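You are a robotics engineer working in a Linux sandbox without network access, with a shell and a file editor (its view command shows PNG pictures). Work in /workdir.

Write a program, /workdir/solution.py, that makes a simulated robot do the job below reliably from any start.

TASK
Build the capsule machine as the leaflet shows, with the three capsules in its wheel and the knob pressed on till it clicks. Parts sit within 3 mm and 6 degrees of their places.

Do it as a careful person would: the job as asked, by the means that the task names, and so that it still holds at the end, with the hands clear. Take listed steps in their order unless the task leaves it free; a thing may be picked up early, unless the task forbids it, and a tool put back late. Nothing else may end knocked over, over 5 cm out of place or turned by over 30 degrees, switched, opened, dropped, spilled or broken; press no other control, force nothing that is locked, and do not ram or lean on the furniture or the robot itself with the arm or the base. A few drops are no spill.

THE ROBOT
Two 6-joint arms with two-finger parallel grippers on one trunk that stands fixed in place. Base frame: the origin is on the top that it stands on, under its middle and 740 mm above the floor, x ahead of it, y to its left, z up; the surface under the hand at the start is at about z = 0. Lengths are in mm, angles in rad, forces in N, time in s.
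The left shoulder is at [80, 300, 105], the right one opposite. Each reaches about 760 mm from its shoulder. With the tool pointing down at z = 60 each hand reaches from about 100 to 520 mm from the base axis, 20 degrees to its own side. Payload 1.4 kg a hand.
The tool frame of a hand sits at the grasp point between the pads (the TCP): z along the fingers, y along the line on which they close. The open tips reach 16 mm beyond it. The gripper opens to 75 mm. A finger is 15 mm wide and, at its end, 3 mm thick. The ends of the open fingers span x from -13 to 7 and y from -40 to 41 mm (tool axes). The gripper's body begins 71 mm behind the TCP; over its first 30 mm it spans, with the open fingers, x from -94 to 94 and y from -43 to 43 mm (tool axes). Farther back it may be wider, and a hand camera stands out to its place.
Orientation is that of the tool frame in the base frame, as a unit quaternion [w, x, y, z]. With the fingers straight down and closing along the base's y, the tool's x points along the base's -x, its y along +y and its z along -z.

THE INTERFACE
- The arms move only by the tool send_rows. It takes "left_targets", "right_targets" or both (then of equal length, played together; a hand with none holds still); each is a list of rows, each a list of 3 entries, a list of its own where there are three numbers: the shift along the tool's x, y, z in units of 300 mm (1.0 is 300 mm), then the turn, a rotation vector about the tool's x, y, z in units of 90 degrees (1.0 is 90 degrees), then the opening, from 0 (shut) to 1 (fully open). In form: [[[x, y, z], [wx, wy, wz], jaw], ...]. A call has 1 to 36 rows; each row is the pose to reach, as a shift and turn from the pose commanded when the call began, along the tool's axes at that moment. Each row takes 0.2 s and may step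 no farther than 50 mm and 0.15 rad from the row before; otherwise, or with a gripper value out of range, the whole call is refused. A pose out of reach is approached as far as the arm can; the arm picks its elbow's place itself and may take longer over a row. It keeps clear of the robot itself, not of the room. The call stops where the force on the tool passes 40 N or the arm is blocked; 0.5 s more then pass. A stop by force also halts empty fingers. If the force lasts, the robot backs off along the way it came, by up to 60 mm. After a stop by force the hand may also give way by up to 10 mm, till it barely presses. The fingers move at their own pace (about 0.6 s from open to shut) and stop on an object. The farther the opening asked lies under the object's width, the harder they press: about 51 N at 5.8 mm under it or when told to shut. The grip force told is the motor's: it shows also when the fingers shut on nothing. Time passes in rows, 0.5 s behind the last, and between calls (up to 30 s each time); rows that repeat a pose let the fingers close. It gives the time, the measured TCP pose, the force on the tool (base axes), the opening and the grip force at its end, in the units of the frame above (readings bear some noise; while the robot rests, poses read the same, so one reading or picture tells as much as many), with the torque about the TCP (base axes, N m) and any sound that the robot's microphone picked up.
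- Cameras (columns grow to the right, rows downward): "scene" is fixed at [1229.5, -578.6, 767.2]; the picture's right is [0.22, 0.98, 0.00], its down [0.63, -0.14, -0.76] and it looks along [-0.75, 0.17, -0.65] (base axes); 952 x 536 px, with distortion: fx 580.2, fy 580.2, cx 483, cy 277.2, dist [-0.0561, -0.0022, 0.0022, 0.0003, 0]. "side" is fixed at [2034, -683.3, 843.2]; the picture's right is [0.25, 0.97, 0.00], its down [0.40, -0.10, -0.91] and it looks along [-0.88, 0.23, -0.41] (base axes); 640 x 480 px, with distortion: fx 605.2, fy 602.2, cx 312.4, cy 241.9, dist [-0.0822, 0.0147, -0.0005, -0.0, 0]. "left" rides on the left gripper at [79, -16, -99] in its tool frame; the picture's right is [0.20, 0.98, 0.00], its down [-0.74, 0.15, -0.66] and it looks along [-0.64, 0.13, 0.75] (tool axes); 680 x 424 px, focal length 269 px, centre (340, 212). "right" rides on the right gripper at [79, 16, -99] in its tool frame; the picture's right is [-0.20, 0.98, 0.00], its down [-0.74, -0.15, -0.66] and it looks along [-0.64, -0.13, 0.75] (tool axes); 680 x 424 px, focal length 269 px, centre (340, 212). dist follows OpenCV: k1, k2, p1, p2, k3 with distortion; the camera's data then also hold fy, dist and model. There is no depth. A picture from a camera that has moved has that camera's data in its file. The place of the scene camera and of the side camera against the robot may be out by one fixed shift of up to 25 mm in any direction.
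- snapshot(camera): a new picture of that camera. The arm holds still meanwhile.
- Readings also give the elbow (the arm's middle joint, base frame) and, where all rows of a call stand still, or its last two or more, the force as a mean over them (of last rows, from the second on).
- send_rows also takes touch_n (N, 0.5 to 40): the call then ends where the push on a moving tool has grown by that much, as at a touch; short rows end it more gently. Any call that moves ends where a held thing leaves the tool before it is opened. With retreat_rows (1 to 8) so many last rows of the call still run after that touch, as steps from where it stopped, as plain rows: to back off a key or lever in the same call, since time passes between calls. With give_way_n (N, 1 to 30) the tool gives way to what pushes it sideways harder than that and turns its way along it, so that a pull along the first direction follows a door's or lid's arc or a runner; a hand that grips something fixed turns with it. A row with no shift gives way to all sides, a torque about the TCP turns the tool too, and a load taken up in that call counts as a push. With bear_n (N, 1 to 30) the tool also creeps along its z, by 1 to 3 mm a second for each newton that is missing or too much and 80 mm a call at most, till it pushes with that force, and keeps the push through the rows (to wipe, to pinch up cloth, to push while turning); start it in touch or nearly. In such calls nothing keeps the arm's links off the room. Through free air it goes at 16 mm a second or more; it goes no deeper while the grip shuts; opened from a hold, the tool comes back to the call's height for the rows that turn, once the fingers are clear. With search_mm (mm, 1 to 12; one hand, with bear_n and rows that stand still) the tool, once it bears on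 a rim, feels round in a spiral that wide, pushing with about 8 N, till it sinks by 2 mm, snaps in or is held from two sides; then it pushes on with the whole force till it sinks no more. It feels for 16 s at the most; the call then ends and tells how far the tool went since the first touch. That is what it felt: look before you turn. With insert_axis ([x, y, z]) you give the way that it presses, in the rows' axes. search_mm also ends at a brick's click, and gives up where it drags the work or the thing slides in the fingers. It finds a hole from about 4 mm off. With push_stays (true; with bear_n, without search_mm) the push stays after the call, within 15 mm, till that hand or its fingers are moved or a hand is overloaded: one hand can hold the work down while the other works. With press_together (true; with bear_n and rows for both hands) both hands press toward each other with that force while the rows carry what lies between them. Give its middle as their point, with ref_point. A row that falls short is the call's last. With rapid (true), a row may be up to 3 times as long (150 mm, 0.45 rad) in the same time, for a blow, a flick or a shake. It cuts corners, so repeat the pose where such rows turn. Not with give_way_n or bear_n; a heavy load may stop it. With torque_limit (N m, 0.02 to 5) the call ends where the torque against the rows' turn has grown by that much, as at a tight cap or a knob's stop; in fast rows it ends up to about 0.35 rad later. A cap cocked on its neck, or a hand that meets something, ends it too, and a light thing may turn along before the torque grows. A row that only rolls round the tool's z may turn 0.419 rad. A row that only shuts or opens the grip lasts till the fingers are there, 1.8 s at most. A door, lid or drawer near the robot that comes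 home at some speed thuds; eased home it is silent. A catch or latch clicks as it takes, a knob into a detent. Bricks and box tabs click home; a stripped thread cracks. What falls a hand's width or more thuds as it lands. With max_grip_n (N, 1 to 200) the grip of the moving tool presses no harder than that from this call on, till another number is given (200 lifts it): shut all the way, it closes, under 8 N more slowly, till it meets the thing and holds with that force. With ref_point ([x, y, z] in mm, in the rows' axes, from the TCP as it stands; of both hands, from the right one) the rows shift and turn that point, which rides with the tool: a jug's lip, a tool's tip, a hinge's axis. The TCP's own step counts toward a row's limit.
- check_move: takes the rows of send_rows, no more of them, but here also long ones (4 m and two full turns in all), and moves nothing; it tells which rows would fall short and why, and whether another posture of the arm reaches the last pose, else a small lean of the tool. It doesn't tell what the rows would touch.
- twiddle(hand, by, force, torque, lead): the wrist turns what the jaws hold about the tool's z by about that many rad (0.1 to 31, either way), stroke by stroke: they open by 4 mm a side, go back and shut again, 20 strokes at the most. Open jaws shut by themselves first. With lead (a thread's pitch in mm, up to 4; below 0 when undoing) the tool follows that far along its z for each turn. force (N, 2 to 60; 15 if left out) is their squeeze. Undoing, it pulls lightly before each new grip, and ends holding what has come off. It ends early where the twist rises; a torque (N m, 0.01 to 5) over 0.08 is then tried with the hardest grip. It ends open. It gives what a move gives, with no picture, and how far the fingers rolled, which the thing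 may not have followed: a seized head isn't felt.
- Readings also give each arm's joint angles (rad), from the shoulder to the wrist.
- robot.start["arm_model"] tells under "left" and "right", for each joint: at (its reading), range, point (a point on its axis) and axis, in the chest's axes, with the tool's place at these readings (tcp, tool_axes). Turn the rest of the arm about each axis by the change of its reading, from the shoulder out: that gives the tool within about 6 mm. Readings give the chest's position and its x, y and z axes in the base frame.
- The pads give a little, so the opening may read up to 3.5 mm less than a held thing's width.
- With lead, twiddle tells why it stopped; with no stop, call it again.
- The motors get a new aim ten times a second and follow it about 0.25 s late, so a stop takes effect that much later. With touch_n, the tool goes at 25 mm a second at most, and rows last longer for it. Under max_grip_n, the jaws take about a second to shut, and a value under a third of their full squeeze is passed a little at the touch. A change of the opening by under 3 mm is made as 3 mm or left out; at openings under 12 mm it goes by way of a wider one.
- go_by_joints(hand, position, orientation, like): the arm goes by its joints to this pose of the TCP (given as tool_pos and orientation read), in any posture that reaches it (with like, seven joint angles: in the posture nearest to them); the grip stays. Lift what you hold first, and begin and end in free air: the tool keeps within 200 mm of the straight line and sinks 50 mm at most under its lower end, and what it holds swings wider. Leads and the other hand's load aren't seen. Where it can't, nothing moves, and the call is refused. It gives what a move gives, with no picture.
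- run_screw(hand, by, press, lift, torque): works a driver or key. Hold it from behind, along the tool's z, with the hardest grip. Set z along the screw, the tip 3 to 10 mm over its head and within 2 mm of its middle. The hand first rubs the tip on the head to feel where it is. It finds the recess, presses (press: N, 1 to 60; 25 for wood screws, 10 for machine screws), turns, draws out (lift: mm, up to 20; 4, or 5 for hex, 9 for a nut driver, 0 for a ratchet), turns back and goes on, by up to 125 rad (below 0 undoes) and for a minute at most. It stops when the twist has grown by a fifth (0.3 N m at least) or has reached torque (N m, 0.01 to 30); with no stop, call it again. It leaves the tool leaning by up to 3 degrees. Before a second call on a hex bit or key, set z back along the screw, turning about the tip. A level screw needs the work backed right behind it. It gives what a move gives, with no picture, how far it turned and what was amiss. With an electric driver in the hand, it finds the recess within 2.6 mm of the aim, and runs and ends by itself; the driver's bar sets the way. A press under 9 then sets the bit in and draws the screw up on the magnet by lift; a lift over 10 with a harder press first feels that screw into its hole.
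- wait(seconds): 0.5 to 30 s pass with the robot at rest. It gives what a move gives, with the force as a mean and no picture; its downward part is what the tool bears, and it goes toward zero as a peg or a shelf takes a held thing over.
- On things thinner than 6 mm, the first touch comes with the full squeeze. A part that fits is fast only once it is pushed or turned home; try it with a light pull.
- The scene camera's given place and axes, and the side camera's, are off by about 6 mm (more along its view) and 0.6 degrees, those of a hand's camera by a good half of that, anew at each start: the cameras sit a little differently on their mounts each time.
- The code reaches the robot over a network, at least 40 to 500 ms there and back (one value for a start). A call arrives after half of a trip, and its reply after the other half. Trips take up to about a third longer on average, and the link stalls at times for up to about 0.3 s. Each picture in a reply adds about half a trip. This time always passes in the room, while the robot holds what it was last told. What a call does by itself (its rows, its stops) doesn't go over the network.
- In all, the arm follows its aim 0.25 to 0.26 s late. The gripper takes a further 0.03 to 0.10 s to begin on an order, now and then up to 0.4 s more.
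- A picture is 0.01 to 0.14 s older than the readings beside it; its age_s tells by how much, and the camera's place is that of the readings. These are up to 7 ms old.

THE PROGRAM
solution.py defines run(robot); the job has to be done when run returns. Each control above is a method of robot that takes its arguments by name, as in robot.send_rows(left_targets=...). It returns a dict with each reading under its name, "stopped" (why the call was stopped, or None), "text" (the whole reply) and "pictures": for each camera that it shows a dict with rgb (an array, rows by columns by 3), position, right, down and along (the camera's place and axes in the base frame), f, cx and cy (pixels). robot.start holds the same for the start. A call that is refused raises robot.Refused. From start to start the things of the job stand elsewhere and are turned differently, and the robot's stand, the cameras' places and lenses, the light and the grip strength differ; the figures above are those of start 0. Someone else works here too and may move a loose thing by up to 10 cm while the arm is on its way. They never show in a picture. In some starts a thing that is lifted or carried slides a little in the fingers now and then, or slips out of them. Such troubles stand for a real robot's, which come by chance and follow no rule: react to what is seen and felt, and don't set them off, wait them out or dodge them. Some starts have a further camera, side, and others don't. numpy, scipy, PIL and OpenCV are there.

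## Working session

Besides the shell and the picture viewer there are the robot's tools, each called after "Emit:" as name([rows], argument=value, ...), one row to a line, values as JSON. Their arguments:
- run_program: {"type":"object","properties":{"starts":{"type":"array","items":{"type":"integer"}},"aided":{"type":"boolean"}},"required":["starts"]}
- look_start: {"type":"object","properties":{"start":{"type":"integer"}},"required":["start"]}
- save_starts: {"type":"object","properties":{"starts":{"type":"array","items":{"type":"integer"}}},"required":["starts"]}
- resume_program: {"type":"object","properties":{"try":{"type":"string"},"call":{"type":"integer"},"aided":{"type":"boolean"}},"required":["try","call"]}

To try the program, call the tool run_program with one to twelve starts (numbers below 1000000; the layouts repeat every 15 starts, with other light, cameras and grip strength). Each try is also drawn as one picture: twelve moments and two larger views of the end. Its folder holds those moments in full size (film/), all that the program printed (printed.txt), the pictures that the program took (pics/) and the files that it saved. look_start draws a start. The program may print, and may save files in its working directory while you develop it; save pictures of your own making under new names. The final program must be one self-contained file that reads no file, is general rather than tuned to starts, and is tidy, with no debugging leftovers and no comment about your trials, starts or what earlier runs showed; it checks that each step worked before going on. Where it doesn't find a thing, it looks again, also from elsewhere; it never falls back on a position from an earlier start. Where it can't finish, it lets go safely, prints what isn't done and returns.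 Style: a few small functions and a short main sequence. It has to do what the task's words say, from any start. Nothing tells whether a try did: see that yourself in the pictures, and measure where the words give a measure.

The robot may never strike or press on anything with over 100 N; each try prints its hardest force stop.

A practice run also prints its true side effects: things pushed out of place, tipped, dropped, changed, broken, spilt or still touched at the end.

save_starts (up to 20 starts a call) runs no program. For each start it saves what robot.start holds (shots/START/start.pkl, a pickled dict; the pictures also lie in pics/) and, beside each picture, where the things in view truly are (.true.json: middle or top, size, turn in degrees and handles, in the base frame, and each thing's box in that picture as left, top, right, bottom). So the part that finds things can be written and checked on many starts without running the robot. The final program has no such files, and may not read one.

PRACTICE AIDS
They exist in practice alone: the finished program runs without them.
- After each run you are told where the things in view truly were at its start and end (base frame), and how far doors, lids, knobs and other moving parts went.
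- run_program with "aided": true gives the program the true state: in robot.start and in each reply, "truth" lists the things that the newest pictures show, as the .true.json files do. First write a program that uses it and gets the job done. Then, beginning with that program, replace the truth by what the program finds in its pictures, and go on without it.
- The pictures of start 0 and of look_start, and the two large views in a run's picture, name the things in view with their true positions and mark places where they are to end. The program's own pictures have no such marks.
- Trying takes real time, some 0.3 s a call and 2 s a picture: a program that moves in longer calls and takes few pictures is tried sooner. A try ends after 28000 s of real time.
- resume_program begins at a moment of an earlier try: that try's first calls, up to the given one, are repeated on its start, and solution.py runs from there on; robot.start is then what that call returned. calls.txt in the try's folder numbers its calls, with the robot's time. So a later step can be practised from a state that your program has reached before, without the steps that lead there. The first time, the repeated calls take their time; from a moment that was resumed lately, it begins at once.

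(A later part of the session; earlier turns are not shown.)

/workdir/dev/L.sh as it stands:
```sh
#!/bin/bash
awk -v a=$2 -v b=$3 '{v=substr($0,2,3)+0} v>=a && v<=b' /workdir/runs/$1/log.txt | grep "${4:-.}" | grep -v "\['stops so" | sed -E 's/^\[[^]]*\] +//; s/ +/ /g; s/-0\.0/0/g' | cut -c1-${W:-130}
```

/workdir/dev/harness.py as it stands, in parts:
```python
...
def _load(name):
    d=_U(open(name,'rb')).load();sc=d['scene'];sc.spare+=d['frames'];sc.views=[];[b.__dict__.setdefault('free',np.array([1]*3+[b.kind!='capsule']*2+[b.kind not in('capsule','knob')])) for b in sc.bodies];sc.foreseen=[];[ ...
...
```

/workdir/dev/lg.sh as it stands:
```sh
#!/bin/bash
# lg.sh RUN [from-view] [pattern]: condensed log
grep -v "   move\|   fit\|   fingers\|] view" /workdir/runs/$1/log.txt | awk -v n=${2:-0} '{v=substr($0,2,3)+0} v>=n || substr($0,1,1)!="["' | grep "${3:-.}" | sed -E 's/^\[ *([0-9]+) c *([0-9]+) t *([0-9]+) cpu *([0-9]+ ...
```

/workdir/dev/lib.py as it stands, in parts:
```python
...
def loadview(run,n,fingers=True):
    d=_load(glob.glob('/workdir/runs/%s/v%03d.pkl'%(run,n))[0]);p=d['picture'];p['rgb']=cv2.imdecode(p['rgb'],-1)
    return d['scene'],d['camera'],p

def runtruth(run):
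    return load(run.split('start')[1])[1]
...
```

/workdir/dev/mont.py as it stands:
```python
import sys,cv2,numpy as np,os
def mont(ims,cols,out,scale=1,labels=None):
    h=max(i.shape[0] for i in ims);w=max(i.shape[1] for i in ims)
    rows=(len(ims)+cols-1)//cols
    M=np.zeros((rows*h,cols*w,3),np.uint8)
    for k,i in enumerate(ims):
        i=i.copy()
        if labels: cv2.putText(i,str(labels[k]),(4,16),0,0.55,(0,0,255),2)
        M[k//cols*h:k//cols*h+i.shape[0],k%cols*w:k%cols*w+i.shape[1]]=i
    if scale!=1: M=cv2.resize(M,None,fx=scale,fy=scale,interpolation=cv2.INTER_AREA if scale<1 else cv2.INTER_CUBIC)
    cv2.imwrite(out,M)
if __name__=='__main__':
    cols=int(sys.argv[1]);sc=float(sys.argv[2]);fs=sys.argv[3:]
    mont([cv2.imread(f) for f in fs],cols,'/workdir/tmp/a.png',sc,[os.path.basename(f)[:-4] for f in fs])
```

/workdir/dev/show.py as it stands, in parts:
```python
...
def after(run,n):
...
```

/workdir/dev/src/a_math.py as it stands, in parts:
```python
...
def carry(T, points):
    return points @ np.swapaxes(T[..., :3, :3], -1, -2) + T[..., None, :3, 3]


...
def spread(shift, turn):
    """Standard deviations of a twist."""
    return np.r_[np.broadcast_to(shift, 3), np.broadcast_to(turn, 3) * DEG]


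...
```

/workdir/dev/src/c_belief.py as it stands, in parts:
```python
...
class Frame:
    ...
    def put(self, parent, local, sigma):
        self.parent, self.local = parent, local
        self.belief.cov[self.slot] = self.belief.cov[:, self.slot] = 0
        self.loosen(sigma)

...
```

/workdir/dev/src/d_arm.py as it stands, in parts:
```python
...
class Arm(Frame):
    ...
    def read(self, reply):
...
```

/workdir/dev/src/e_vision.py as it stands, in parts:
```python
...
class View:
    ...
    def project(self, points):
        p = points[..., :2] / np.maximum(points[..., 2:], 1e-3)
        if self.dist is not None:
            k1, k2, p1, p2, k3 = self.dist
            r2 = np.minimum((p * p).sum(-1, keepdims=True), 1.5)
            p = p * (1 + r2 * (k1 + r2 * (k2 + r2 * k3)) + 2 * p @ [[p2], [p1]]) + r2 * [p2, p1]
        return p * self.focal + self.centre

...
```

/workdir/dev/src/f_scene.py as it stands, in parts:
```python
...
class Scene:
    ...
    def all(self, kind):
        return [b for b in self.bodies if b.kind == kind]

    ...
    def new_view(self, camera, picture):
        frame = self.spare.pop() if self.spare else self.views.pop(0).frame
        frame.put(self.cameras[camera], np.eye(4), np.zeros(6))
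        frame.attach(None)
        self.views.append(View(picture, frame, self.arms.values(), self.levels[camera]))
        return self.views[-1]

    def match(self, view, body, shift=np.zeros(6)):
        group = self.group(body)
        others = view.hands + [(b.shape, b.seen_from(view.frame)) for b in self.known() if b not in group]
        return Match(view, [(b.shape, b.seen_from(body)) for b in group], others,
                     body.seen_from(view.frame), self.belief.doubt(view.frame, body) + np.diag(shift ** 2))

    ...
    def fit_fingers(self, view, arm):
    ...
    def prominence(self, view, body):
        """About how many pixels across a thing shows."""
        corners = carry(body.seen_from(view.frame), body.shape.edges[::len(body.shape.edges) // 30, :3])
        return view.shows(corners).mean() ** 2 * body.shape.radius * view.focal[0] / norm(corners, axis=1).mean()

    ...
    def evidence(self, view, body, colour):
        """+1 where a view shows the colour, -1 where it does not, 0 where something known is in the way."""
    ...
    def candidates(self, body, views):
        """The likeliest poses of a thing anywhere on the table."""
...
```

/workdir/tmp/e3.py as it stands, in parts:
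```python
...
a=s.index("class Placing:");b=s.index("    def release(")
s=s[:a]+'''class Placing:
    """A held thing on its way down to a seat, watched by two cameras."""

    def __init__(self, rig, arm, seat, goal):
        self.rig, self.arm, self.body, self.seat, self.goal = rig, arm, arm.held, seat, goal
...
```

```bash
cd /workdir; for s in 0 13 14 7; do echo "=== $s"; W=140 bash dev/lg.sh 021_start$s | grep -v "WATCH\|SINK\|GRASP\|^ *File\|^ *[~^a-z]\|find.*True" | awk '{k=$0; sub(/^[0-9,]+ /,"",k); if (c[k]++<2) print}' | head -24; done
```

```text
=== 0
8,22 find capsule2 False 
8,27 TROUBLE the right arm is held up
8,27 Traceback (most recent call last):
<run_path>.Trouble: the right arm is held up
8,27 END rss 242
=== 13
1,2 find leaflet False 
8,24 find capsule1 False 
9,29 find capsule1 False 
20,62 TROUBLE not found: capsule, capsule
20,62 Traceback (most recent call last):
<run_path>.Trouble: not found: capsule, capsule
20,62 END rss 301
=== 14
8,24 ADVANCE cup
9,25 PLAN cup right merit 43 tilt 8 grip [ 0. 1. 29.] to housing 0 -107.0 6.0 0 0 0
26,81 RELEASE cup 0 0.2 0.1 1.1 0.3 -0.1 | m7 TRUE 1.0 0.5 0 yaw 1.0
26,81 ADVANCE ramp
27,82 PLAN ramp right merit 30 tilt 16 grip [ 0. 2. 26.] to housing 0 -45.0 10.0 0 0 0
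28,88 TROUBLE the ramp is not where it was
28,90 ADVANCE ramp
30,92 PLAN ramp right merit 33 tilt 24 grip [ 0. 2. 25.] to housing 0 -45.0 10.0 0 0 0
43,139 RELEASE ramp 0.3 0.3 0.8 0 -0.3 -0.1 | m9 TRUE 0.1 0.6 0 yaw 0
43,139 ADVANCE deck
44,140 PLAN deck right merit 53 tilt 8 grip [ 1. 0. 25.] to housing 0 0 72.0 0 0 0
57,184 RELEASE deck 0.3 0.2 0 0 -0.2 0 | m36 TRUE 0.7 -0.6 0 yaw 0
57,184 ADVANCE wheel
58,185 RAKEPLAN capsule2 r 730 merit 79 tilt 88 z 104 from [ 770. -576.] to [ 576. -396.] r 493
59,190 TROUBLE the wheel has moved
59,192 ADVANCE wheel
60,193 RAKEPLAN capsule2 r 724 merit 86 tilt 88 z 104 from [ 755. -567.] to [ 561. -386.] r 487
61,197 TROUBLE the wheel has moved
62,200 RAKEPLAN capsule2 r 726 merit 76 tilt 80 z 104 from [ 748. -547.] to [ 530. -455.] r 489
64,207 RAKEPLAN capsule2 r 725 merit 79 tilt 88 z 104 from [ 764. -577.] to [ 572. -396.] r 490
66,215 RAKEPLAN capsule2 r 726 merit 91 tilt 88 z 104 from [ 760. -561.] to [ 565. -381.] r 490
68,222 RAKEPLAN capsule2 r 724 merit 80 tilt 88 z 104 from [ 729. -543.] to [ 550. -403.] r 513
71,233 RAKEPLAN capsule2 r 723 merit 83 tilt 88 z 104 from [ 728. -542.] to [ 511. -449.] r 487
73,240 RAKEPLAN capsule2 r 723 merit 81 tilt 88 z 104 from [ 728. -542.] to [ 550. -402.] r 512
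=== 7
8,22 ADVANCE cup
9,23 PLAN cup right merit 36 tilt 16 grip [-0. -2. 29.] to table 327.8 -43.8 0 0 0 -150.0
19,71 RELEASE cup 0.6 1.4 0 0 0 0.6 | m10 
19,71 ADVANCE cup
20,72 PLAN cup right merit 45 tilt 0 grip [ 0. 0. 29.] to housing 0 -107.0 6.0 0 0 0
33,118 RELEASE cup 0.5 -0.1 -0.2 1.3 -0.1 0.6 | m7 TRUE 0.5 0.2 0 yaw 0
33,118 ADVANCE ramp
34,119 PLAN ramp right merit 24 tilt 8 grip [-0. -1. 26.] to table 381.0 -61.0 0 0 0 -150.0
43,163 RELEASE ramp 2.6 0.5 0 0 0 -0.2 | m10 
43,163 ADVANCE ramp
44,164 PLAN ramp right merit 33 tilt 24 grip [ 0. 2. 25.] to housing 0 -45.0 10.0 0 0 0
59,208 RELEASE ramp 0.4 0.2 0.8 -0.2 -0.1 0.1 | m9 TRUE 0.7 1.4 0 yaw 0
59,208 ADVANCE deck
60,209 PLAN deck right merit 53 tilt 8 grip [ 1. 1. 25.] to housing 0 0 72.0 0 0 0
73,257 RELEASE deck -0.1 0.1 0 0 -0.2 -0.1 | m36 TRUE 0.4 1.2 0 yaw -1.0
73,257 ADVANCE wheel
74,258 RAKEPLAN capsule1 r 747 merit 101 tilt 88 z 104 from [ 751. -539.] to [ 481. -456.] r 464
75,263 TROUBLE the wheel has moved
75,265 ADVANCE wheel
76,266 RAKEPLAN capsule1 r 747 merit 101 tilt 88 z 104 from [ 751. -539.] to [ 481. -457.] r 464
77,270 TROUBLE the wheel has moved
78,273 RAKEPLAN capsule1 r 747 merit 101 tilt 88 z 104 from [ 751. -539.] to [ 481. -457.] r 464
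81,284 RAKEPLAN capsule1 r 746 merit 101 tilt 88 z 104 from [ 750. -540.] to [ 480. -457.] r 464
83,291 RAKEPLAN capsule1 r 746 merit 100 tilt 88 z 104 from [ 740. -516.] to [ 485. -466.] r 488
```

```bash
cd /workdir && bash dev/L.sh 021_start0 1 8 'find\|move' | cut -c1-120; bash dev/L.sh 021_start7 74 75; bash dev/L.sh 021_start14 58 59; python dev/show.py 021_start7 3 0.66 75o 021_start14 59o 28o 021_start13 8:300,150,680,424 2o 3o
```

```text
find housing True 353.4 -292.6 0.0 0.0 0.0 128.5
find deck True 472.0 -477.3 0.0 0.0 0.0 147.7
find wheel True 649.7 -587.2 0.0 0.0 0.0 21.5
find lid True 616.9 -320.7 0.0 0.0 0.0 44.3
find leaflet True 421.7 -642.0 0.0 0.0 0.0 136.5
move l 270 to [338. 356. 363.] miss [-0.4 1. -0.2] [ 0.1 0.1 -0.2 0.2 -0.1 0.2] F [ 0. -0. -0.] open 75.0
move r 471 to [ 529. -445. 250.] miss [ 8.1 -6.7 7.3] [ 0.4 0.3 -1.2 -2.5 2.3 -2.3] F [-1. 1. 0.] open 75.0
move r 264 to [ 330. -275. 273.] miss [ 0.7 -0.6 0.5] [-0.3 0.2 0. 0.3 -0.8 1.7] F [ 2. -1. 1.] open 75.0
move r 307 to [ 94. -112. 162.] miss [-1.2 -0.8 -1. ] [ 0.1 0. 0.2 0.1 -0.2 0.1] F [-0. 0. 1.] open 75.0
move r 480 to [ 245. -483. 440.] miss [ 2.7 2.6 -3.4] [-0.1 0.2 0.2 0.5 -1.5 -0.3] F [ 0. 0. -2.] open 75.0
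move l 356 to [154. 71. 261.] miss [ 0.2 0.9 -1.7] [-0. 0.1 0. 0.3 -0.3 0.2] F [ 2. -1. 2.] open 75.0
move r 5 to [ 248. -484. 441.] miss [ 0.7 1. -0.6] [ 0.1 -0.1 0.2 -0.1 -0.3 -0.1] F [-0. 0. -0.] open 75.0
move l 83 to [ 71. 41. 285.] miss [ 1.2 -0.9 -0.6] [-0.1 0.2 -0.2 -0.1 -0.5 -0.1] F [1. 1. 1.] open 75.0
move l 220 to [281. -27. 249.] miss [-1.7 0.9 -0.8] [ 0.1 -0.1 0.1 0.3 0.4 0.1] F [-2. 2. -3.] open 75.0
find ramp True 210.8 73.1 0.0 0.0 0.0 54.6
find knob True 323.5 47.5 0.0 0.0 0.0 -35.5
find cup True 450.1 -66.9 0.0 0.0 0.0 179.3
find capsule0 True 782.8 -550.8 0.0 0.0 0.0 -52.5
find capsule1 True 700.1 -483.5 0.0 0.0 0.0 -42.3
find capsule2 False 
find rack True 270.6 -104.2 0.0 0.0 0.0 134.5
find post0 True 200.5 -11.2 0.0 0.0 0.0 -40.3
find post1 True 125.9 42.1 0.0 0.0 0.0 32.5
find post2 True 119.1 -145.3 0.0 0.0 0.0 10.8
find post3 True 48.6 -99.5 0.0 0.0 0.0 37.8
move l 399 to [325. 357. 358.] miss [0.4 4.1 0.5] [ 0.5 0.1 -0.1 -0.2 -0.6 0.1] F [ 1. -0. -2.] open 75.0
view scene
fit v74 housing True q0.63 n249 s0.4 | 0.0 0.0 0 0 0 0
fit v74 lid True q0.73 n325 s0.4 | 0.0 0 0.0 0 0 0.0
fit v74 wheel True q0.76 n385 s0.5 | 0.0 0 0.1 0 0 0.0
fit v74 lid True q0.72 n326 s0.4 | 0.0 0 0.0 0 0 0.0
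fit v74 knob True q0.74 n57 s0.7 | 0.0 0.0 0.1 0.0 0.0 0.0
fit v74 capsule0 True q0.79 n34 s0.3 | -0.1 0 -0.1 0.0 0.0 0
fit v74 capsule1 True q0.83 n34 s0.4 | 0 -0.1 -0.1 0 0.0 0.0
fit v74 capsule2 True q0.78 n32 s0.4 | 0 0.0 -0.1 0.0 0.0 0.0
RAKEPLAN capsule1 r 747 merit 101 tilt 88 z 104 from [ 751. -539.] to [ 481. -456.] r 464
move r 368 to [ 627. -522. 149.] miss [-0.6 1.2 -3.8] [ 0. 0. 0.2 0.4 -0.3 -0.6] F [1. 0. 1.] open 45.1
view right
fingers q0.60 n142 | 0.0 0 0.0 0.0 0 0.0
TROUBLE the wheel has moved
move r 30 to [ 627. -521. 178.] miss [-0.8 0.1 -5.8] [ 0. 0.3 0.4 -0. 0.2 0.1] F [ 0. 0. -2.] open 45.1
move l 30 to [ 391. -124. 196.] miss [-0.1 -0.3 -1.1] [-0. -0.2 0.7 -1.1 0.1 0.6] F [-5. 2. -1.] open 75.0
ADVANCE wheel
view scene
fit v58 housing True q0.64 n234 s0.4 | 0.1 0.0 0 0.0 0.0 0
fit v58 lid True q0.80 n284 s0.5 | 0.0 0 0.0 0 0 0
fit v58 wheel True q0.74 n337 s0.2 | 0 0 0.0 0.0 0.0 0.0
fit v58 lid True q0.80 n284 s0.5 | 0.0 0 0.0 0 0.0 0
fit v58 knob True q0.77 n55 s1.0 | 0.0 0 0.1 0.0 0 0.0
fit v58 capsule0 True q0.72 n27 s0.2 | 0 0 0 0 0.0 0.0
fit v58 capsule1 True q0.79 n29 s0.3 | 0.0 0.0 0 0.0 0 0
fit v58 capsule2 True q0.71 n25 s0.2 | 0 0 0 0 0.0 0
RAKEPLAN capsule2 r 730 merit 79 tilt 88 z 104 from [ 770. -576.] to [ 576. -396.] r 493
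move r 465 to [ 650. -656. 149.] miss [-0.7 2.7 -5.4] [ 0.1 -0.1 0.7 0.1 -0.1 0. ] F [-4. 3. 0.] open 45.1
view right
fingers q0.67 n133 | 0 0.0 0.0 0.0 0 0.0
TROUBLE the wheel has moved
move r 30 to [ 648. -652. 167.] miss [ 0.2 -3.1 -0. ] [-0.1 0.5 -0.4 -0.5 0.3 -0. ] F [ 1. 1. -2.] open 45.1
move l 30 to [ 368. -143. 200.] miss [-1.2 -0.4 2.9] [-0.1 -0.5 0.4 -0.7 -0.1 0.2] F [ 0. 0. -2.] open 75.1
ADVANCE wheel
```

View /workdir/tmp/a.png

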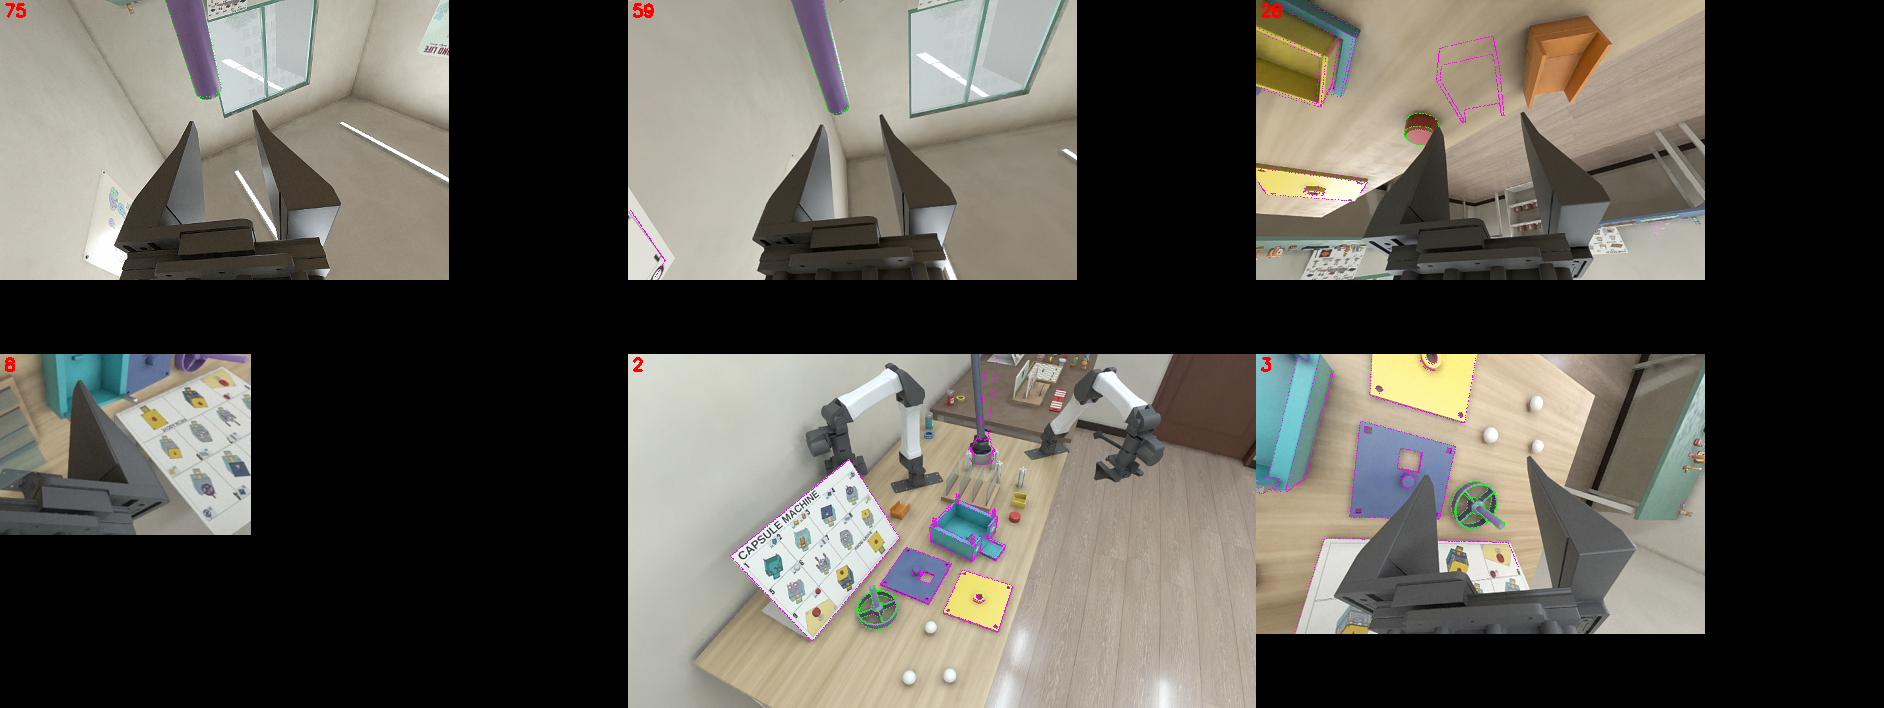

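```bash
cd /workdir && tail -4 runs/021_start0/plays.txt | awk '{printf "%d %d | q0",$1,$2; for(i=4;i<=27;i++){printf " %.0f",$i; if(i==9)printf " | c0"; if(i==15)printf " | q1"; if(i==21)printf " | c1"}; print ""}'; sed -n 20,28p runs/021_start0/calls.txt; ls runs/021_start0/film; python - <<'E'
import cv2,glob,numpy as np
fs=sorted(glob.glob('/workdir/runs/021_start0/film/*'))
ims=[cv2.imread(f) for f in fs]; print([i.shape for i in ims][:2])
sel=[cv2.resize(i,(560,315)) for i in ims[8:12]]
cv2.imwrite('/workdir/tmp/a.png',np.vstack([np.hstack(sel[:2]),np.hstack(sel[2:])]))
E
```

```text
19 -1 | q0 -46 -25 103 77 18 -94 | c0 -46 -26 103 78 19 -95 | q1 -54 -24 105 70 37 -89 | c1 -54 -24 106 70 38 -89
21 -1 | q0 -54 -24 105 70 37 -89 | c0 -54 -24 106 70 38 -89 | q1 -49 -2 89 58 0 -107 | c1 -49 -1 88 56 -1 -108
24 -1 | q0 -49 -2 89 58 0 -107 | c0 -49 -1 88 56 -1 -108 | q1 12 -17 74 69 -1 0 | c1 12 -18 74 69 -1 0
26 1 | q0 -46 -17 58 69 0 0 | c0 -46 -18 57 68 0 1 | q1 -40 34 42 70 -38 108 | c1 -40 39 45 71 -28 106
20 62.5 s snapshot
21 68.0 s send_rows
22 68.4 s snapshot
23 88.6 s send_rows
24 92.7 s send_rows
25 97.3 s send_rows
26 101.5 s send_rows
27 102.7 s go_by_joints
00_0s.png
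01_4s.png
02_20s.png
03_26s.png
04_33s.png
05_38s.png
06_52s.png
07_59s.png
08_68s.png
09_89s.png
10_103s.png
11_103s.png
[(400, 640, 3), (400, 640, 3)]
```

View /workdir/tmp/a.png

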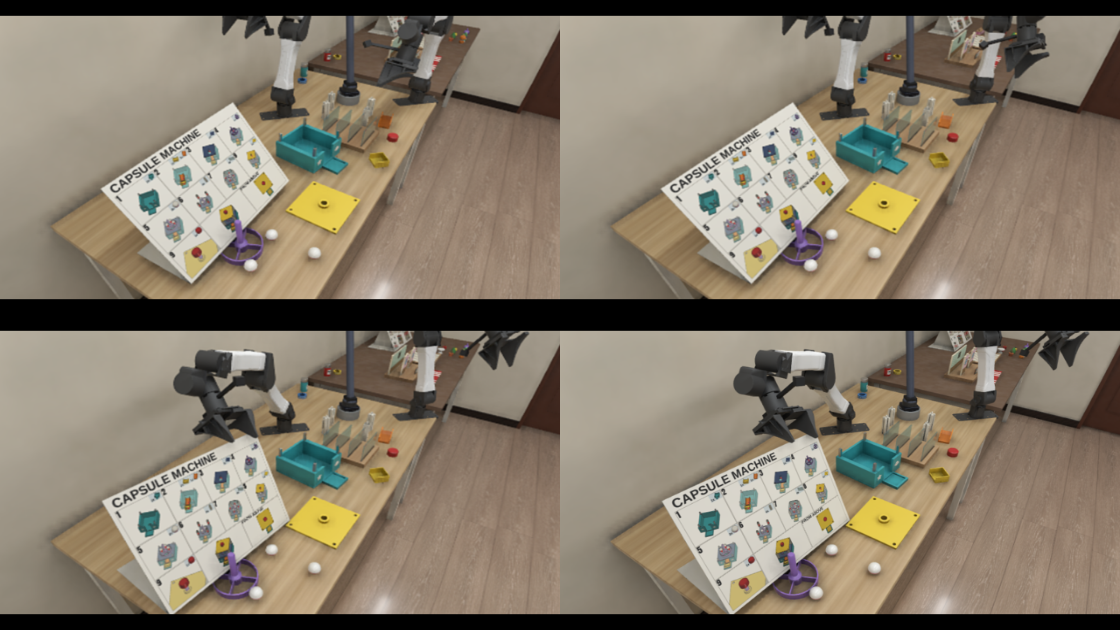

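```bash
cd /workdir && cat > dev/film.py <<'E'
import cv2,glob,sys,numpy as np
fs=sorted(glob.glob('/workdir/runs/%s/film/*'%sys.argv[1]));c=[int(k) for k in os_.split(',')] if (os_:=sys.argv[2]) else 0
x,y,w,h=[int(k) for k in (sys.argv[3] if len(sys.argv)>3 else '100,20,400,360').split(',')]
ims=[]
for k in c:
    im=cv2.imread(fs[k])[y:y+h,x:x+w].copy();cv2.putText(im,fs[k].split('/')[-1],(4,14),0,.5,(0,0,255),1);ims.append(im)
n=min(4,len(ims));ims+=[ims[0]*0]*(-len(ims)%n)
cv2.imwrite('/workdir/tmp/a.png',np.vstack([np.hstack(ims[i:i+n]) for i in range(0,len(ims),n)]))
E
python dev/film.py 021_start0 0,2,3,4,5,6,7,8 100,20,340,320; head -12 runs/021_start0/plays.txt | awk '{printf "%d %d | q0",$1,$2; for(i=4;i<=9;i++)printf " %.0f",$i;printf " | q1"; for(i=16;i<=21;i++)printf " %.0f",$i; print ""}'; sed -n 1,19p runs/021_start0/calls.txt | tr '\n' ';'
```

```text
4 -1 | q0 -1 25 78 78 1 -1 | q1 12 -17 74 69 -0 0
6 1 | q0 -75 -4 106 76 -1 -74 | q1 -29 19 70 54 -20 108
8 1 | q0 -29 19 70 54 -20 108 | q1 -25 -27 111 65 -38 111
11 1 | q0 -25 -27 111 65 -38 111 | q1 76 -17 108 77 6 35
14 1 | q0 76 -17 108 77 6 35 | q1 -46 -17 58 69 -1 -0
16 -1 | q0 12 -17 74 69 -0 0 | q1 -46 -25 103 77 18 -94
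18 1 | q0 -46 -17 58 69 -1 -0 | q1 -46 -17 58 69 -0 -0
19 -1 | q0 -46 -25 103 77 18 -94 | q1 -54 -24 105 70 37 -89
21 -1 | q0 -54 -24 105 70 37 -89 | q1 -49 -2 89 58 0 -107
24 -1 | q0 -49 -2 89 58 0 -107 | q1 12 -17 74 69 -1 0
26 1 | q0 -46 -17 58 69 0 0 | q1 -40 34 42 70 -38 108
1 1.0 s go_by_joints;2 2.1 s go_by_joints;3 4.2 s snapshot;4 8.4 s send_rows;5 14.4 s send_rows;6 20.1 s send_rows;7 20.6 s snapshot;8 26.2 s send_rows;9 26.7 s snapshot;10 32.7 s send_rows;11 38.1 s send_rows;12 38.5 s snapshot;13 43.4 s send_rows;14 47.9 s send_rows;15 52.3 s send_rows;16 56.8 s send_rows;17 57.2 s snapshot;18 58.8 s send_rows;19 62.1 s send_rows;
```

View /workdir/tmp/a.png

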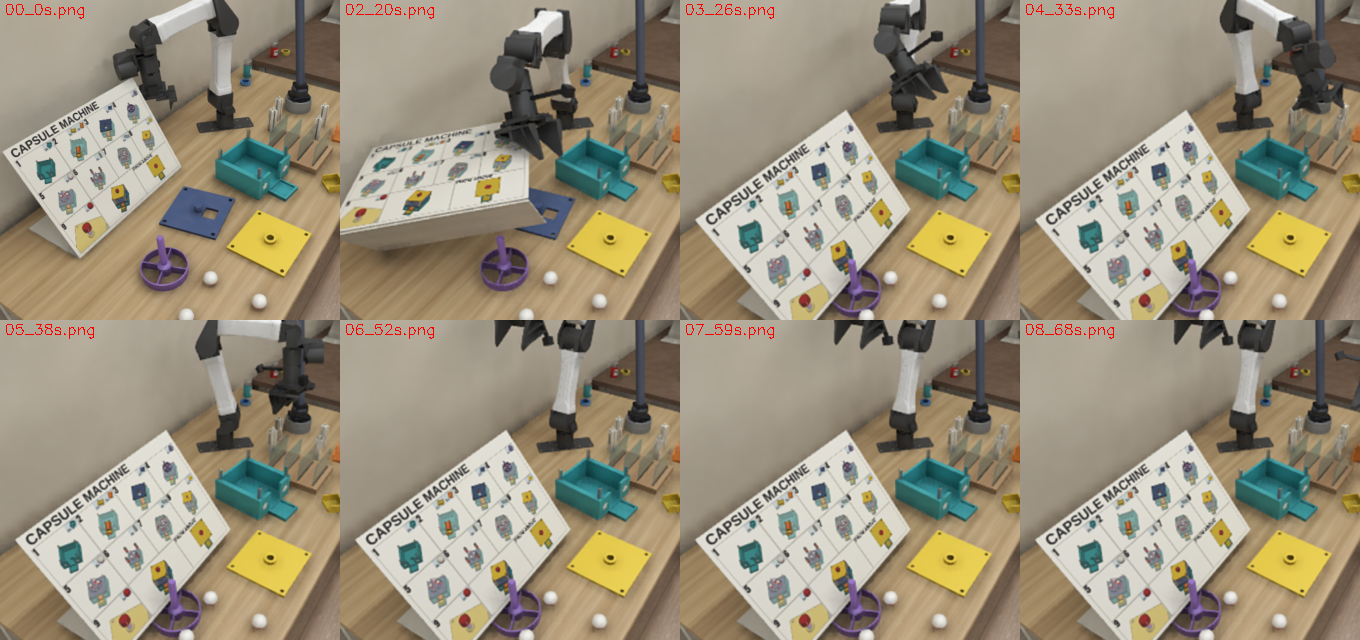

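```bash
cd /workdir && for s in 1 4; do echo "=== $s"; W=125 bash dev/lg.sh 021_start$s 50 | grep -v "ADVANCE\|SINK\|^ *File\|^ *[~^a-z]\|find.*True" | awk '{k=$0; sub(/^[0-9,]+ /,"",k); if (c[k]++<2) print}' | sed -n '/RAKEPLAN/,$p' | head -$((s==1?24:44)); done; cat > tmp/k.py <<'E'
exec(open('/workdir/dev/show.py').read().split("if __name__")[0])
ims=[]
for run,n in(('021_start13',2),('021_start13',3),('021_start0',2)):
    sc,v,rgb=after(run,n);b=sc.all('capsule')[1];im=sc.evidence(v,b,'snow')
    for k,T in runtruth(run):
        if k=='capsule':
            p=v.project(carry(inv(v.frame.world),T[None,:3,3]+15*Z))[0].astype(int);x,y=p
            w=v.tone[y-16:y+16,x-16:x+16];print(run,n,p,'tone max %.2f'%np.quantile(w[...,2],.9),'ev %.2f'%im[y-16:y+16,x-16:x+16].max(),w.reshape(-1,3)[norm(w[...,:2],axis=2).ravel().argsort()[:80]].mean(0))
E
python tmp/k.py
```

```text
=== 1
68,238 RAKEPLAN capsule1 r 758 merit 98 tilt 88 z 104 from [ 743. -576.] to [ 419. -511.] r 437
69,244 TROUBLE the wheel has moved
70,247 RAKEPLAN capsule1 r 759 merit 98 tilt 88 z 104 from [ 757. -587.] to [ 477. -547.] r 489
71,251 TROUBLE the wheel has moved
72,253 RAKEPLAN capsule1 r 759 merit 98 tilt 88 z 104 from [ 745. -575.] to [ 421. -511.] r 439
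74,259 RAKEPLAN capsule1 r 759 merit 98 tilt 88 z 104 from [ 743. -578.] to [ 419. -512.] r 438
78,283 GRASP off -1.2 -0.5 0.2 0 -0.2 -0.1 -> -0.2 0 0.1 -0.1 -0.2 -0.1 open 14.1 56.6
80,286 RAKEPLAN capsule1 r 758 merit 81 tilt 90 z 108 from [ 742. -578.] to [ 418. -512.] r 437
82,289 WATCH wheel 8.1 -0.3 34.3 0.2 1.0 7.1 | m20 
84,296 WATCH wheel -2.3 0 32.7 -0.3 0.2 -0.1 | m20 
86,303 WATCH wheel -2.8 0.2 33.8 -0.2 0.5 -0.1 | m20 
88,306 WATCH wheel -0.9 0.3 28.3 -0.1 -0.1 -0.2 | m20 
90,316 WATCH wheel -0.3 1.5 -7.5 0.4 -0.4 -0.9 | m20 
94,324 find capsule1 False 
95,330 find capsule1 False 
102,353 TROUBLE no place to look from for the right arm
112,386 TROUBLE not found: capsule
122,419 TROUBLE no place to look from for the right arm
132,451 TROUBLE not found: capsule
212,705 Traceback (most recent call last):
<run_path>.Trouble: not found: capsule
212,705 END rss 321
=== 4
75,298 RAKEPLAN capsule1 r 671 merit 87 tilt 88 z 104 from [ 719. -388.] to [ 496. -489.] r 480
79,324 GRASP off -1.4 1.8 0.2 -0.2 -0.1 0 -> -0.2 0.1 0.2 -0.2 0 0.5 open 14.8 53.1
81,327 RAKEPLAN capsule1 r 674 merit 70 tilt 88 z 104 from [ 723. -386.] to [ 501. -488.] r 484
83,330 WATCH wheel -4.5 1.4 39.3 -0.7 0.4 -5.7 | m20 
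85,337 WATCH wheel 1.4 1.7 26.2 0.7 -0.2 -0.3 | m20 
87,342 WATCH wheel 0.6 -0.4 28.4 -0.1 0.1 0 | m20 
89,353 WATCH wheel 2.2 2.3 -11.0 0.9 -0.4 0.1 | m20 
93,360 PLAN wheel right merit 44 tilt 88 grip [ 1. -1. 104.] to table 489.8 -378.3 0 0 0 90.0
94,362 WATCH wheel -2.9 0.1 28.4 -0.3 0 -1.2 | m10 
95,368 WATCH wheel 2.5 3.3 14.6 1.1 -0.6 -0.5 | m10 
96,374 WATCH wheel 1.0 2.6 14.8 0.7 -0.4 -0.3 | m10 
97,380 WATCH wheel -0.2 0.3 16.9 0.3 0 -0.4 | m10 
98,389 WATCH wheel 0.2 -0.8 0.9 0.1 -0.1 0.1 | m10 
99,394 RELEASE wheel 2.6 -3.9 0 0 0 -0.4 | m10 
100,395 PLAN wheel right merit 53 tilt 24 grip [ 0. 0. 104.] to housing 0 0 80.0 0 0 0
104,410 GRASP off 0.5 -0.5 -0.7 0.2 -0.3 0.1 -> 1.3 0 -1.3 0 -0.3 -0.1 open 14.9 52.8
107,417 WATCH wheel 1.8 2.9 37.0 0.4 -0.4 0 | m20 TRUE 0.6 2.5 35.0 yaw 0
109,421 WATCH wheel -0.7 -1.4 27.8 -0.1 0.3 0.3 | m20 TRUE -0.9 -1.7 26.0 yaw 0
111,424 WATCH wheel 0.5 -0.5 28.2 0 0 0.1 | m20 TRUE 0.5 -0.3 27.0 yaw 0
113,434 WATCH wheel 0.1 -0.8 1.2 -0.2 0.2 0.1 | m20 TRUE -0.2 -1.0 0 yaw 0
115,440 RELEASE wheel -0.3 -0.7 0.8 -0.1 0.3 0.2 | m20 TRUE -0.2 -1.0 0 yaw 0
116,441 PLAN capsule1 right merit 43 tilt 32 grip [-2. -4. 22.] to housing 0 34.0 110.0 0 0 -165.0
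120,470 GRASP off -0.5 -0.9 0.2 0.3 0.3 -0.1 -> -1.0 -0.1 -0.7 0.2 0.4 -0.1 open 30.6 15.6
123,478 WATCH capsule 1.8 -2.0 15.8 -0.1 -0.3 -0.3 | m0 TRUE 1.0 -2.9 16.0 yaw -129.0
125,482 WATCH capsule 0.1 -0.1 9.2 0.1 -0.4 0.2 | m0 TRUE -0.5 -0.2 9.0 yaw -129.0
127,489 WATCH capsule -2.3 0.3 -0.1 -0.1 0.5 0.3 | m0 TRUE -1.9 0.2 0 yaw -129.0
129,495 RELEASE capsule -3.2 -0.2 -29.9 0 0 0 | m0 TRUE -4.1 0.1 -30.0 yaw -129.0
130,496 PLAN capsule2 right merit 45 tilt 24 grip [-3. 2. 23.] to housing 34.0 0 110.0 0 0 -150.0
131,503 TROUBLE the capsule is not where it was
133,507 PLAN capsule2 right merit 29 tilt 16 grip [-2. 0. 23.] to housing -34.0 0 120.0 0 0 -165.0
137,521 GRASP off 0.2 0.1 -0.5 0.1 -0.3 0.1 -> -1.3 0.4 -0.7 -0.1 -0.7 -0.1 open 30.2 15.5
140,529 WATCH capsule -3.3 -3.6 42.6 -0.2 0.7 -0.2 | m0 TRUE -4.5 -3.4 43.0 yaw -147.0
142,541 WATCH capsule 0.6 0.9 9.6 0.1 -0.3 0.2 | m0 TRUE -1.1 0.7 11.0 yaw -146.0
142,541 TROUBLE the capsule does not show in the hand
143,544 PLAN capsule2 right merit 34 tilt 17 grip [-2. 0. 24.] to housing -34.0 0 120.0 0 0 180.0
145,551 WATCH capsule -0.7 -2.7 15.3 -0.4 0.5 -0.3 | m0 TRUE -1.3 -2.4 16.0 yaw -147.0
145,551 TROUBLE the capsule does not show in the hand
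146,554 PLAN capsule2 right merit 34 tilt 17 grip [-2. 0. 24.] to housing -34.0 0 120.0 0 0 180.0
148,558 WATCH capsule -0.2 -2.6 15.6 -0.1 0.2 -0.3 | m0 TRUE -1.3 -2.4 16.0 yaw -147.0
149,561 PLAN capsule2 right merit 34 tilt 17 grip [-2. 1. 24.] to housing -34.0 0 120.0 0 0 180.0
151,565 WATCH capsule -1.6 1.8 17.1 0.1 -0.3 0.2 | m0 TRUE -2.7 1.9 18.0 yaw -147.0
152,568 PLAN capsule2 right merit 33 tilt 17 grip [-2. 0. 24.] to housing -34.0 0 120.0 0 0 180.0
154,572 WATCH capsule -2.5 -0.8 13.9 -0.4 0.4 0.4 | m0 TRUE -3.4 -0.2 14.0 yaw -147.0
155,575 PLAN capsule2 right merit 34 tilt 17 grip [-2. 0. 24.] to housing -34.0 0 120.0 0 0 -165.0
021_start13 2 [424 486] tone max 1.60 ev 1.00 [ 0.01 -0.05  1.64]
021_start13 2 [458 411] tone max 1.54 ev 1.00 [ 0.01 -0.05  1.64]
021_start13 2 [485 484] tone max 1.61 ev 1.00 [ 0.01 -0.05  1.64]
021_start13 3 [422 143] tone max 1.39 ev 1.00 [ 0.02 -0.08  1.46]
021_start13 3 [352 126] tone max 1.46 ev 1.00 [ 0.03 -0.07  1.48]
021_start13 3 [421  79] tone max 1.43 ev 1.00 [ 0.03 -0.08  1.47]
021_start0 2 [537 450] tone max 1.58 ev 1.00 [ 0.   -0.03  1.65]
021_start0 2 [464 415] tone max 1.56 ev 1.00 [ 0.   -0.03  1.64]
021_start0 2 [428 472] tone max 1.57 ev 1.00 [ 0.   -0.03  1.64]
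```

```bash
cd /workdir && cat > tmp/k.py <<'E'
exec(open('/workdir/dev/show.py').read().split("if __name__")[0])
for run,n in(('021_start13',2),('021_start13',3),('021_start0',2),('021_start1',94)):
    sc,v,rgb=after(run,n);C=sc.all('capsule');b=C[1]
    if n<9:
        for c in C:c.found=False
    b.found=False
    for T in sc.candidates(b,[v]):
        b.put(None,T,b.free*spread([4,4,1.5],1));m=sc.match(v,b);print(run,n,T[:2,3].round(),'q%.2f n%d s%.2f prom %.0f'%(m.quality,m.count,m.score,sc.prominence(v,b)))
E
python tmp/k.py; python dev/show.py 021_start4 4 2.2 141:270,130,150,150 141:270,130,150,150o 142:270,130,150,150 142:270,130,150,150o 021_start13 2:390,380,150,150 3:320,50,150,150 021_start1 94:380,260,150,150 122:270,130,150,150
```

```text
021_start13 2 [ 814. -471.] q0.87 n27 s0.86 prom 16
021_start13 2 [ 783. -564.] q0.88 n27 s0.87 prom 16
021_start13 2 [ 675. -470.] q0.87 n25 s0.87 prom 15
021_start13 3 [ 683. -466.] q0.86 n33 s0.85 prom 19
021_start13 3 [ 821. -466.] q0.79 n28 s0.79 prom 15
021_start13 3 [ 789. -558.] q0.81 n27 s0.80 prom 15
021_start0 2 [ 787. -554.] q0.84 n33 s0.84 prom 19
021_start0 2 [ 785. -396.] q0.86 n31 s0.85 prom 18
021_start0 2 [ 704. -486.] q0.82 n32 s0.82 prom 18
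```

View /workdir/tmp/a.png

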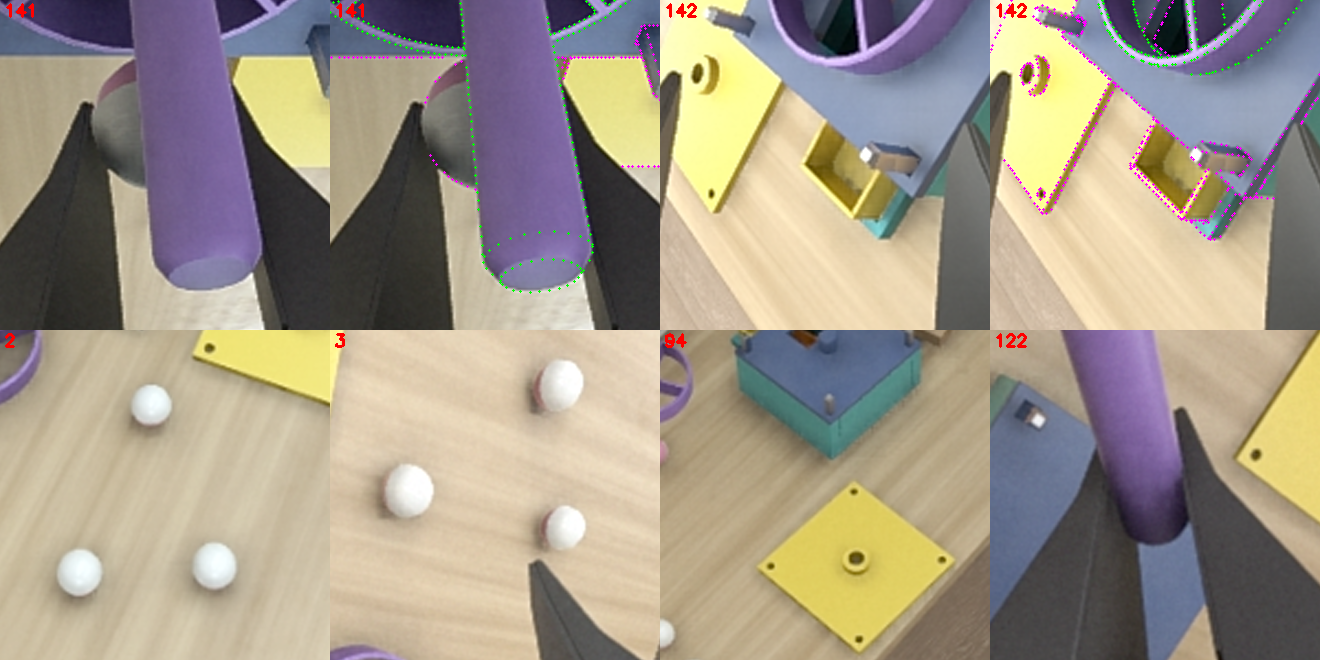

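```bash
cd /workdir && bash dev/L.sh 021_start13 1 9 'find'; cat >> dev/lib.py <<'E'
def rebuilt(run,n,back=7):
    """State just before view n+1, with the last views rebuilt."""
    d=_load('/workdir/runs/%s/v%03d.pkl'%(run,n+1));sc=d['scene'];fr=d['frames'][-back:];sc.spare=sc.spare[:-len(d['frames'])]
    for k,f in enumerate(fr):
        m=n-len(fr)+1+k;s0,cam,p=loadview(run,m);v=s0.new_view(cam,p)
        if cam!='scene' and not s0.arms[cam].held: s0.fit_fingers(v,s0.arms[cam])
        v.frame,v.n,v.rgb=f,m,p['rgb'];sc.views.append(v)
    return sc
E
cat > tmp/k.py <<'E'
exec(open('/workdir/dev/show.py').read().split("if __name__")[0])
sc=rebuilt('021_start13',8);b=sc.all('capsule')[1]
for T in sc.candidates(b,sc.views):
    b.put(None,T,b.free*spread([4,4,1.5],1));print(T[:2,3].round(),[(v.n,round(sc.prominence(v,b)),'q%.2f n%d'%((m:=sc.match(v,b)).quality,m.count)) for v in sc.views if sc.prominence(v,b)>3])
sc,v,rgb=after('021_start1',94)
w=v.tone[300:330,365:392].reshape(-1,3);w=w[w[:,1]>-0.13];print(np.quantile(w,[.1,.5,.9],axis=0))
E
python tmp/k.py; python dev/show.py 021_start1 3 3 94:320,270,110,90 92:320,270,110,90 021_start4 119:270,100,140,130
```

```text
find housing True 391.0 -255.9 0.0 0.0 0.0 125.5
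find deck True 487.1 -448.6 0.0 0.0 0.0 134.0
find wheel True 568.0 -589.5 0.0 0.0 0.0 48.1
find lid True 636.3 -311.4 0.0 0.0 0.0 47.1
find leaflet False 
find leaflet True 461.3 -615.4 0.0 0.0 0.0 130.5
find ramp True 211.0 -412.4 0.0 0 0 -133.1
find knob True 387.2 -49.2 0.0 0.0 0.0 -15.1
find cup True 318.3 8.5 0.0 0.0 0.0 139.8
find capsule0 True 684.9 -467.1 0.0 0.0 0.0 -18.3
find capsule1 False 
find rack True 210.2 -139.0 0.0 0.0 0.0 137.4
find post0 True 232.0 56.1 0.0 0.0 0.0 15.8
find post1 True 168.8 -8.3 0.0 0.0 0.0 37.5
find post2 True 88.3 16.9 0.0 0.0 0.0 -12.5
find post3 True 62.2 -84.9 0.0 0.0 0.0 52.5
find capsule1 False 
[  49. -605.] [(2, 11, 'q0.00 n0'), (6, 9, 'q0.39 n20'), (7, 9, 'q0.51 n14'), (8, 10, 'q0.00 n0')]
[  29. -589.] [(2, 11, 'q0.00 n0'), (6, 9, 'q0.00 n11'), (7, 9, 'q0.00 n6'), (8, 10, 'q0.00 n0')]
[[ 0.19 -0.09  0.77]
 [ 0.29  0.09  0.97]
 [ 0.39  0.37  1.19]]
```

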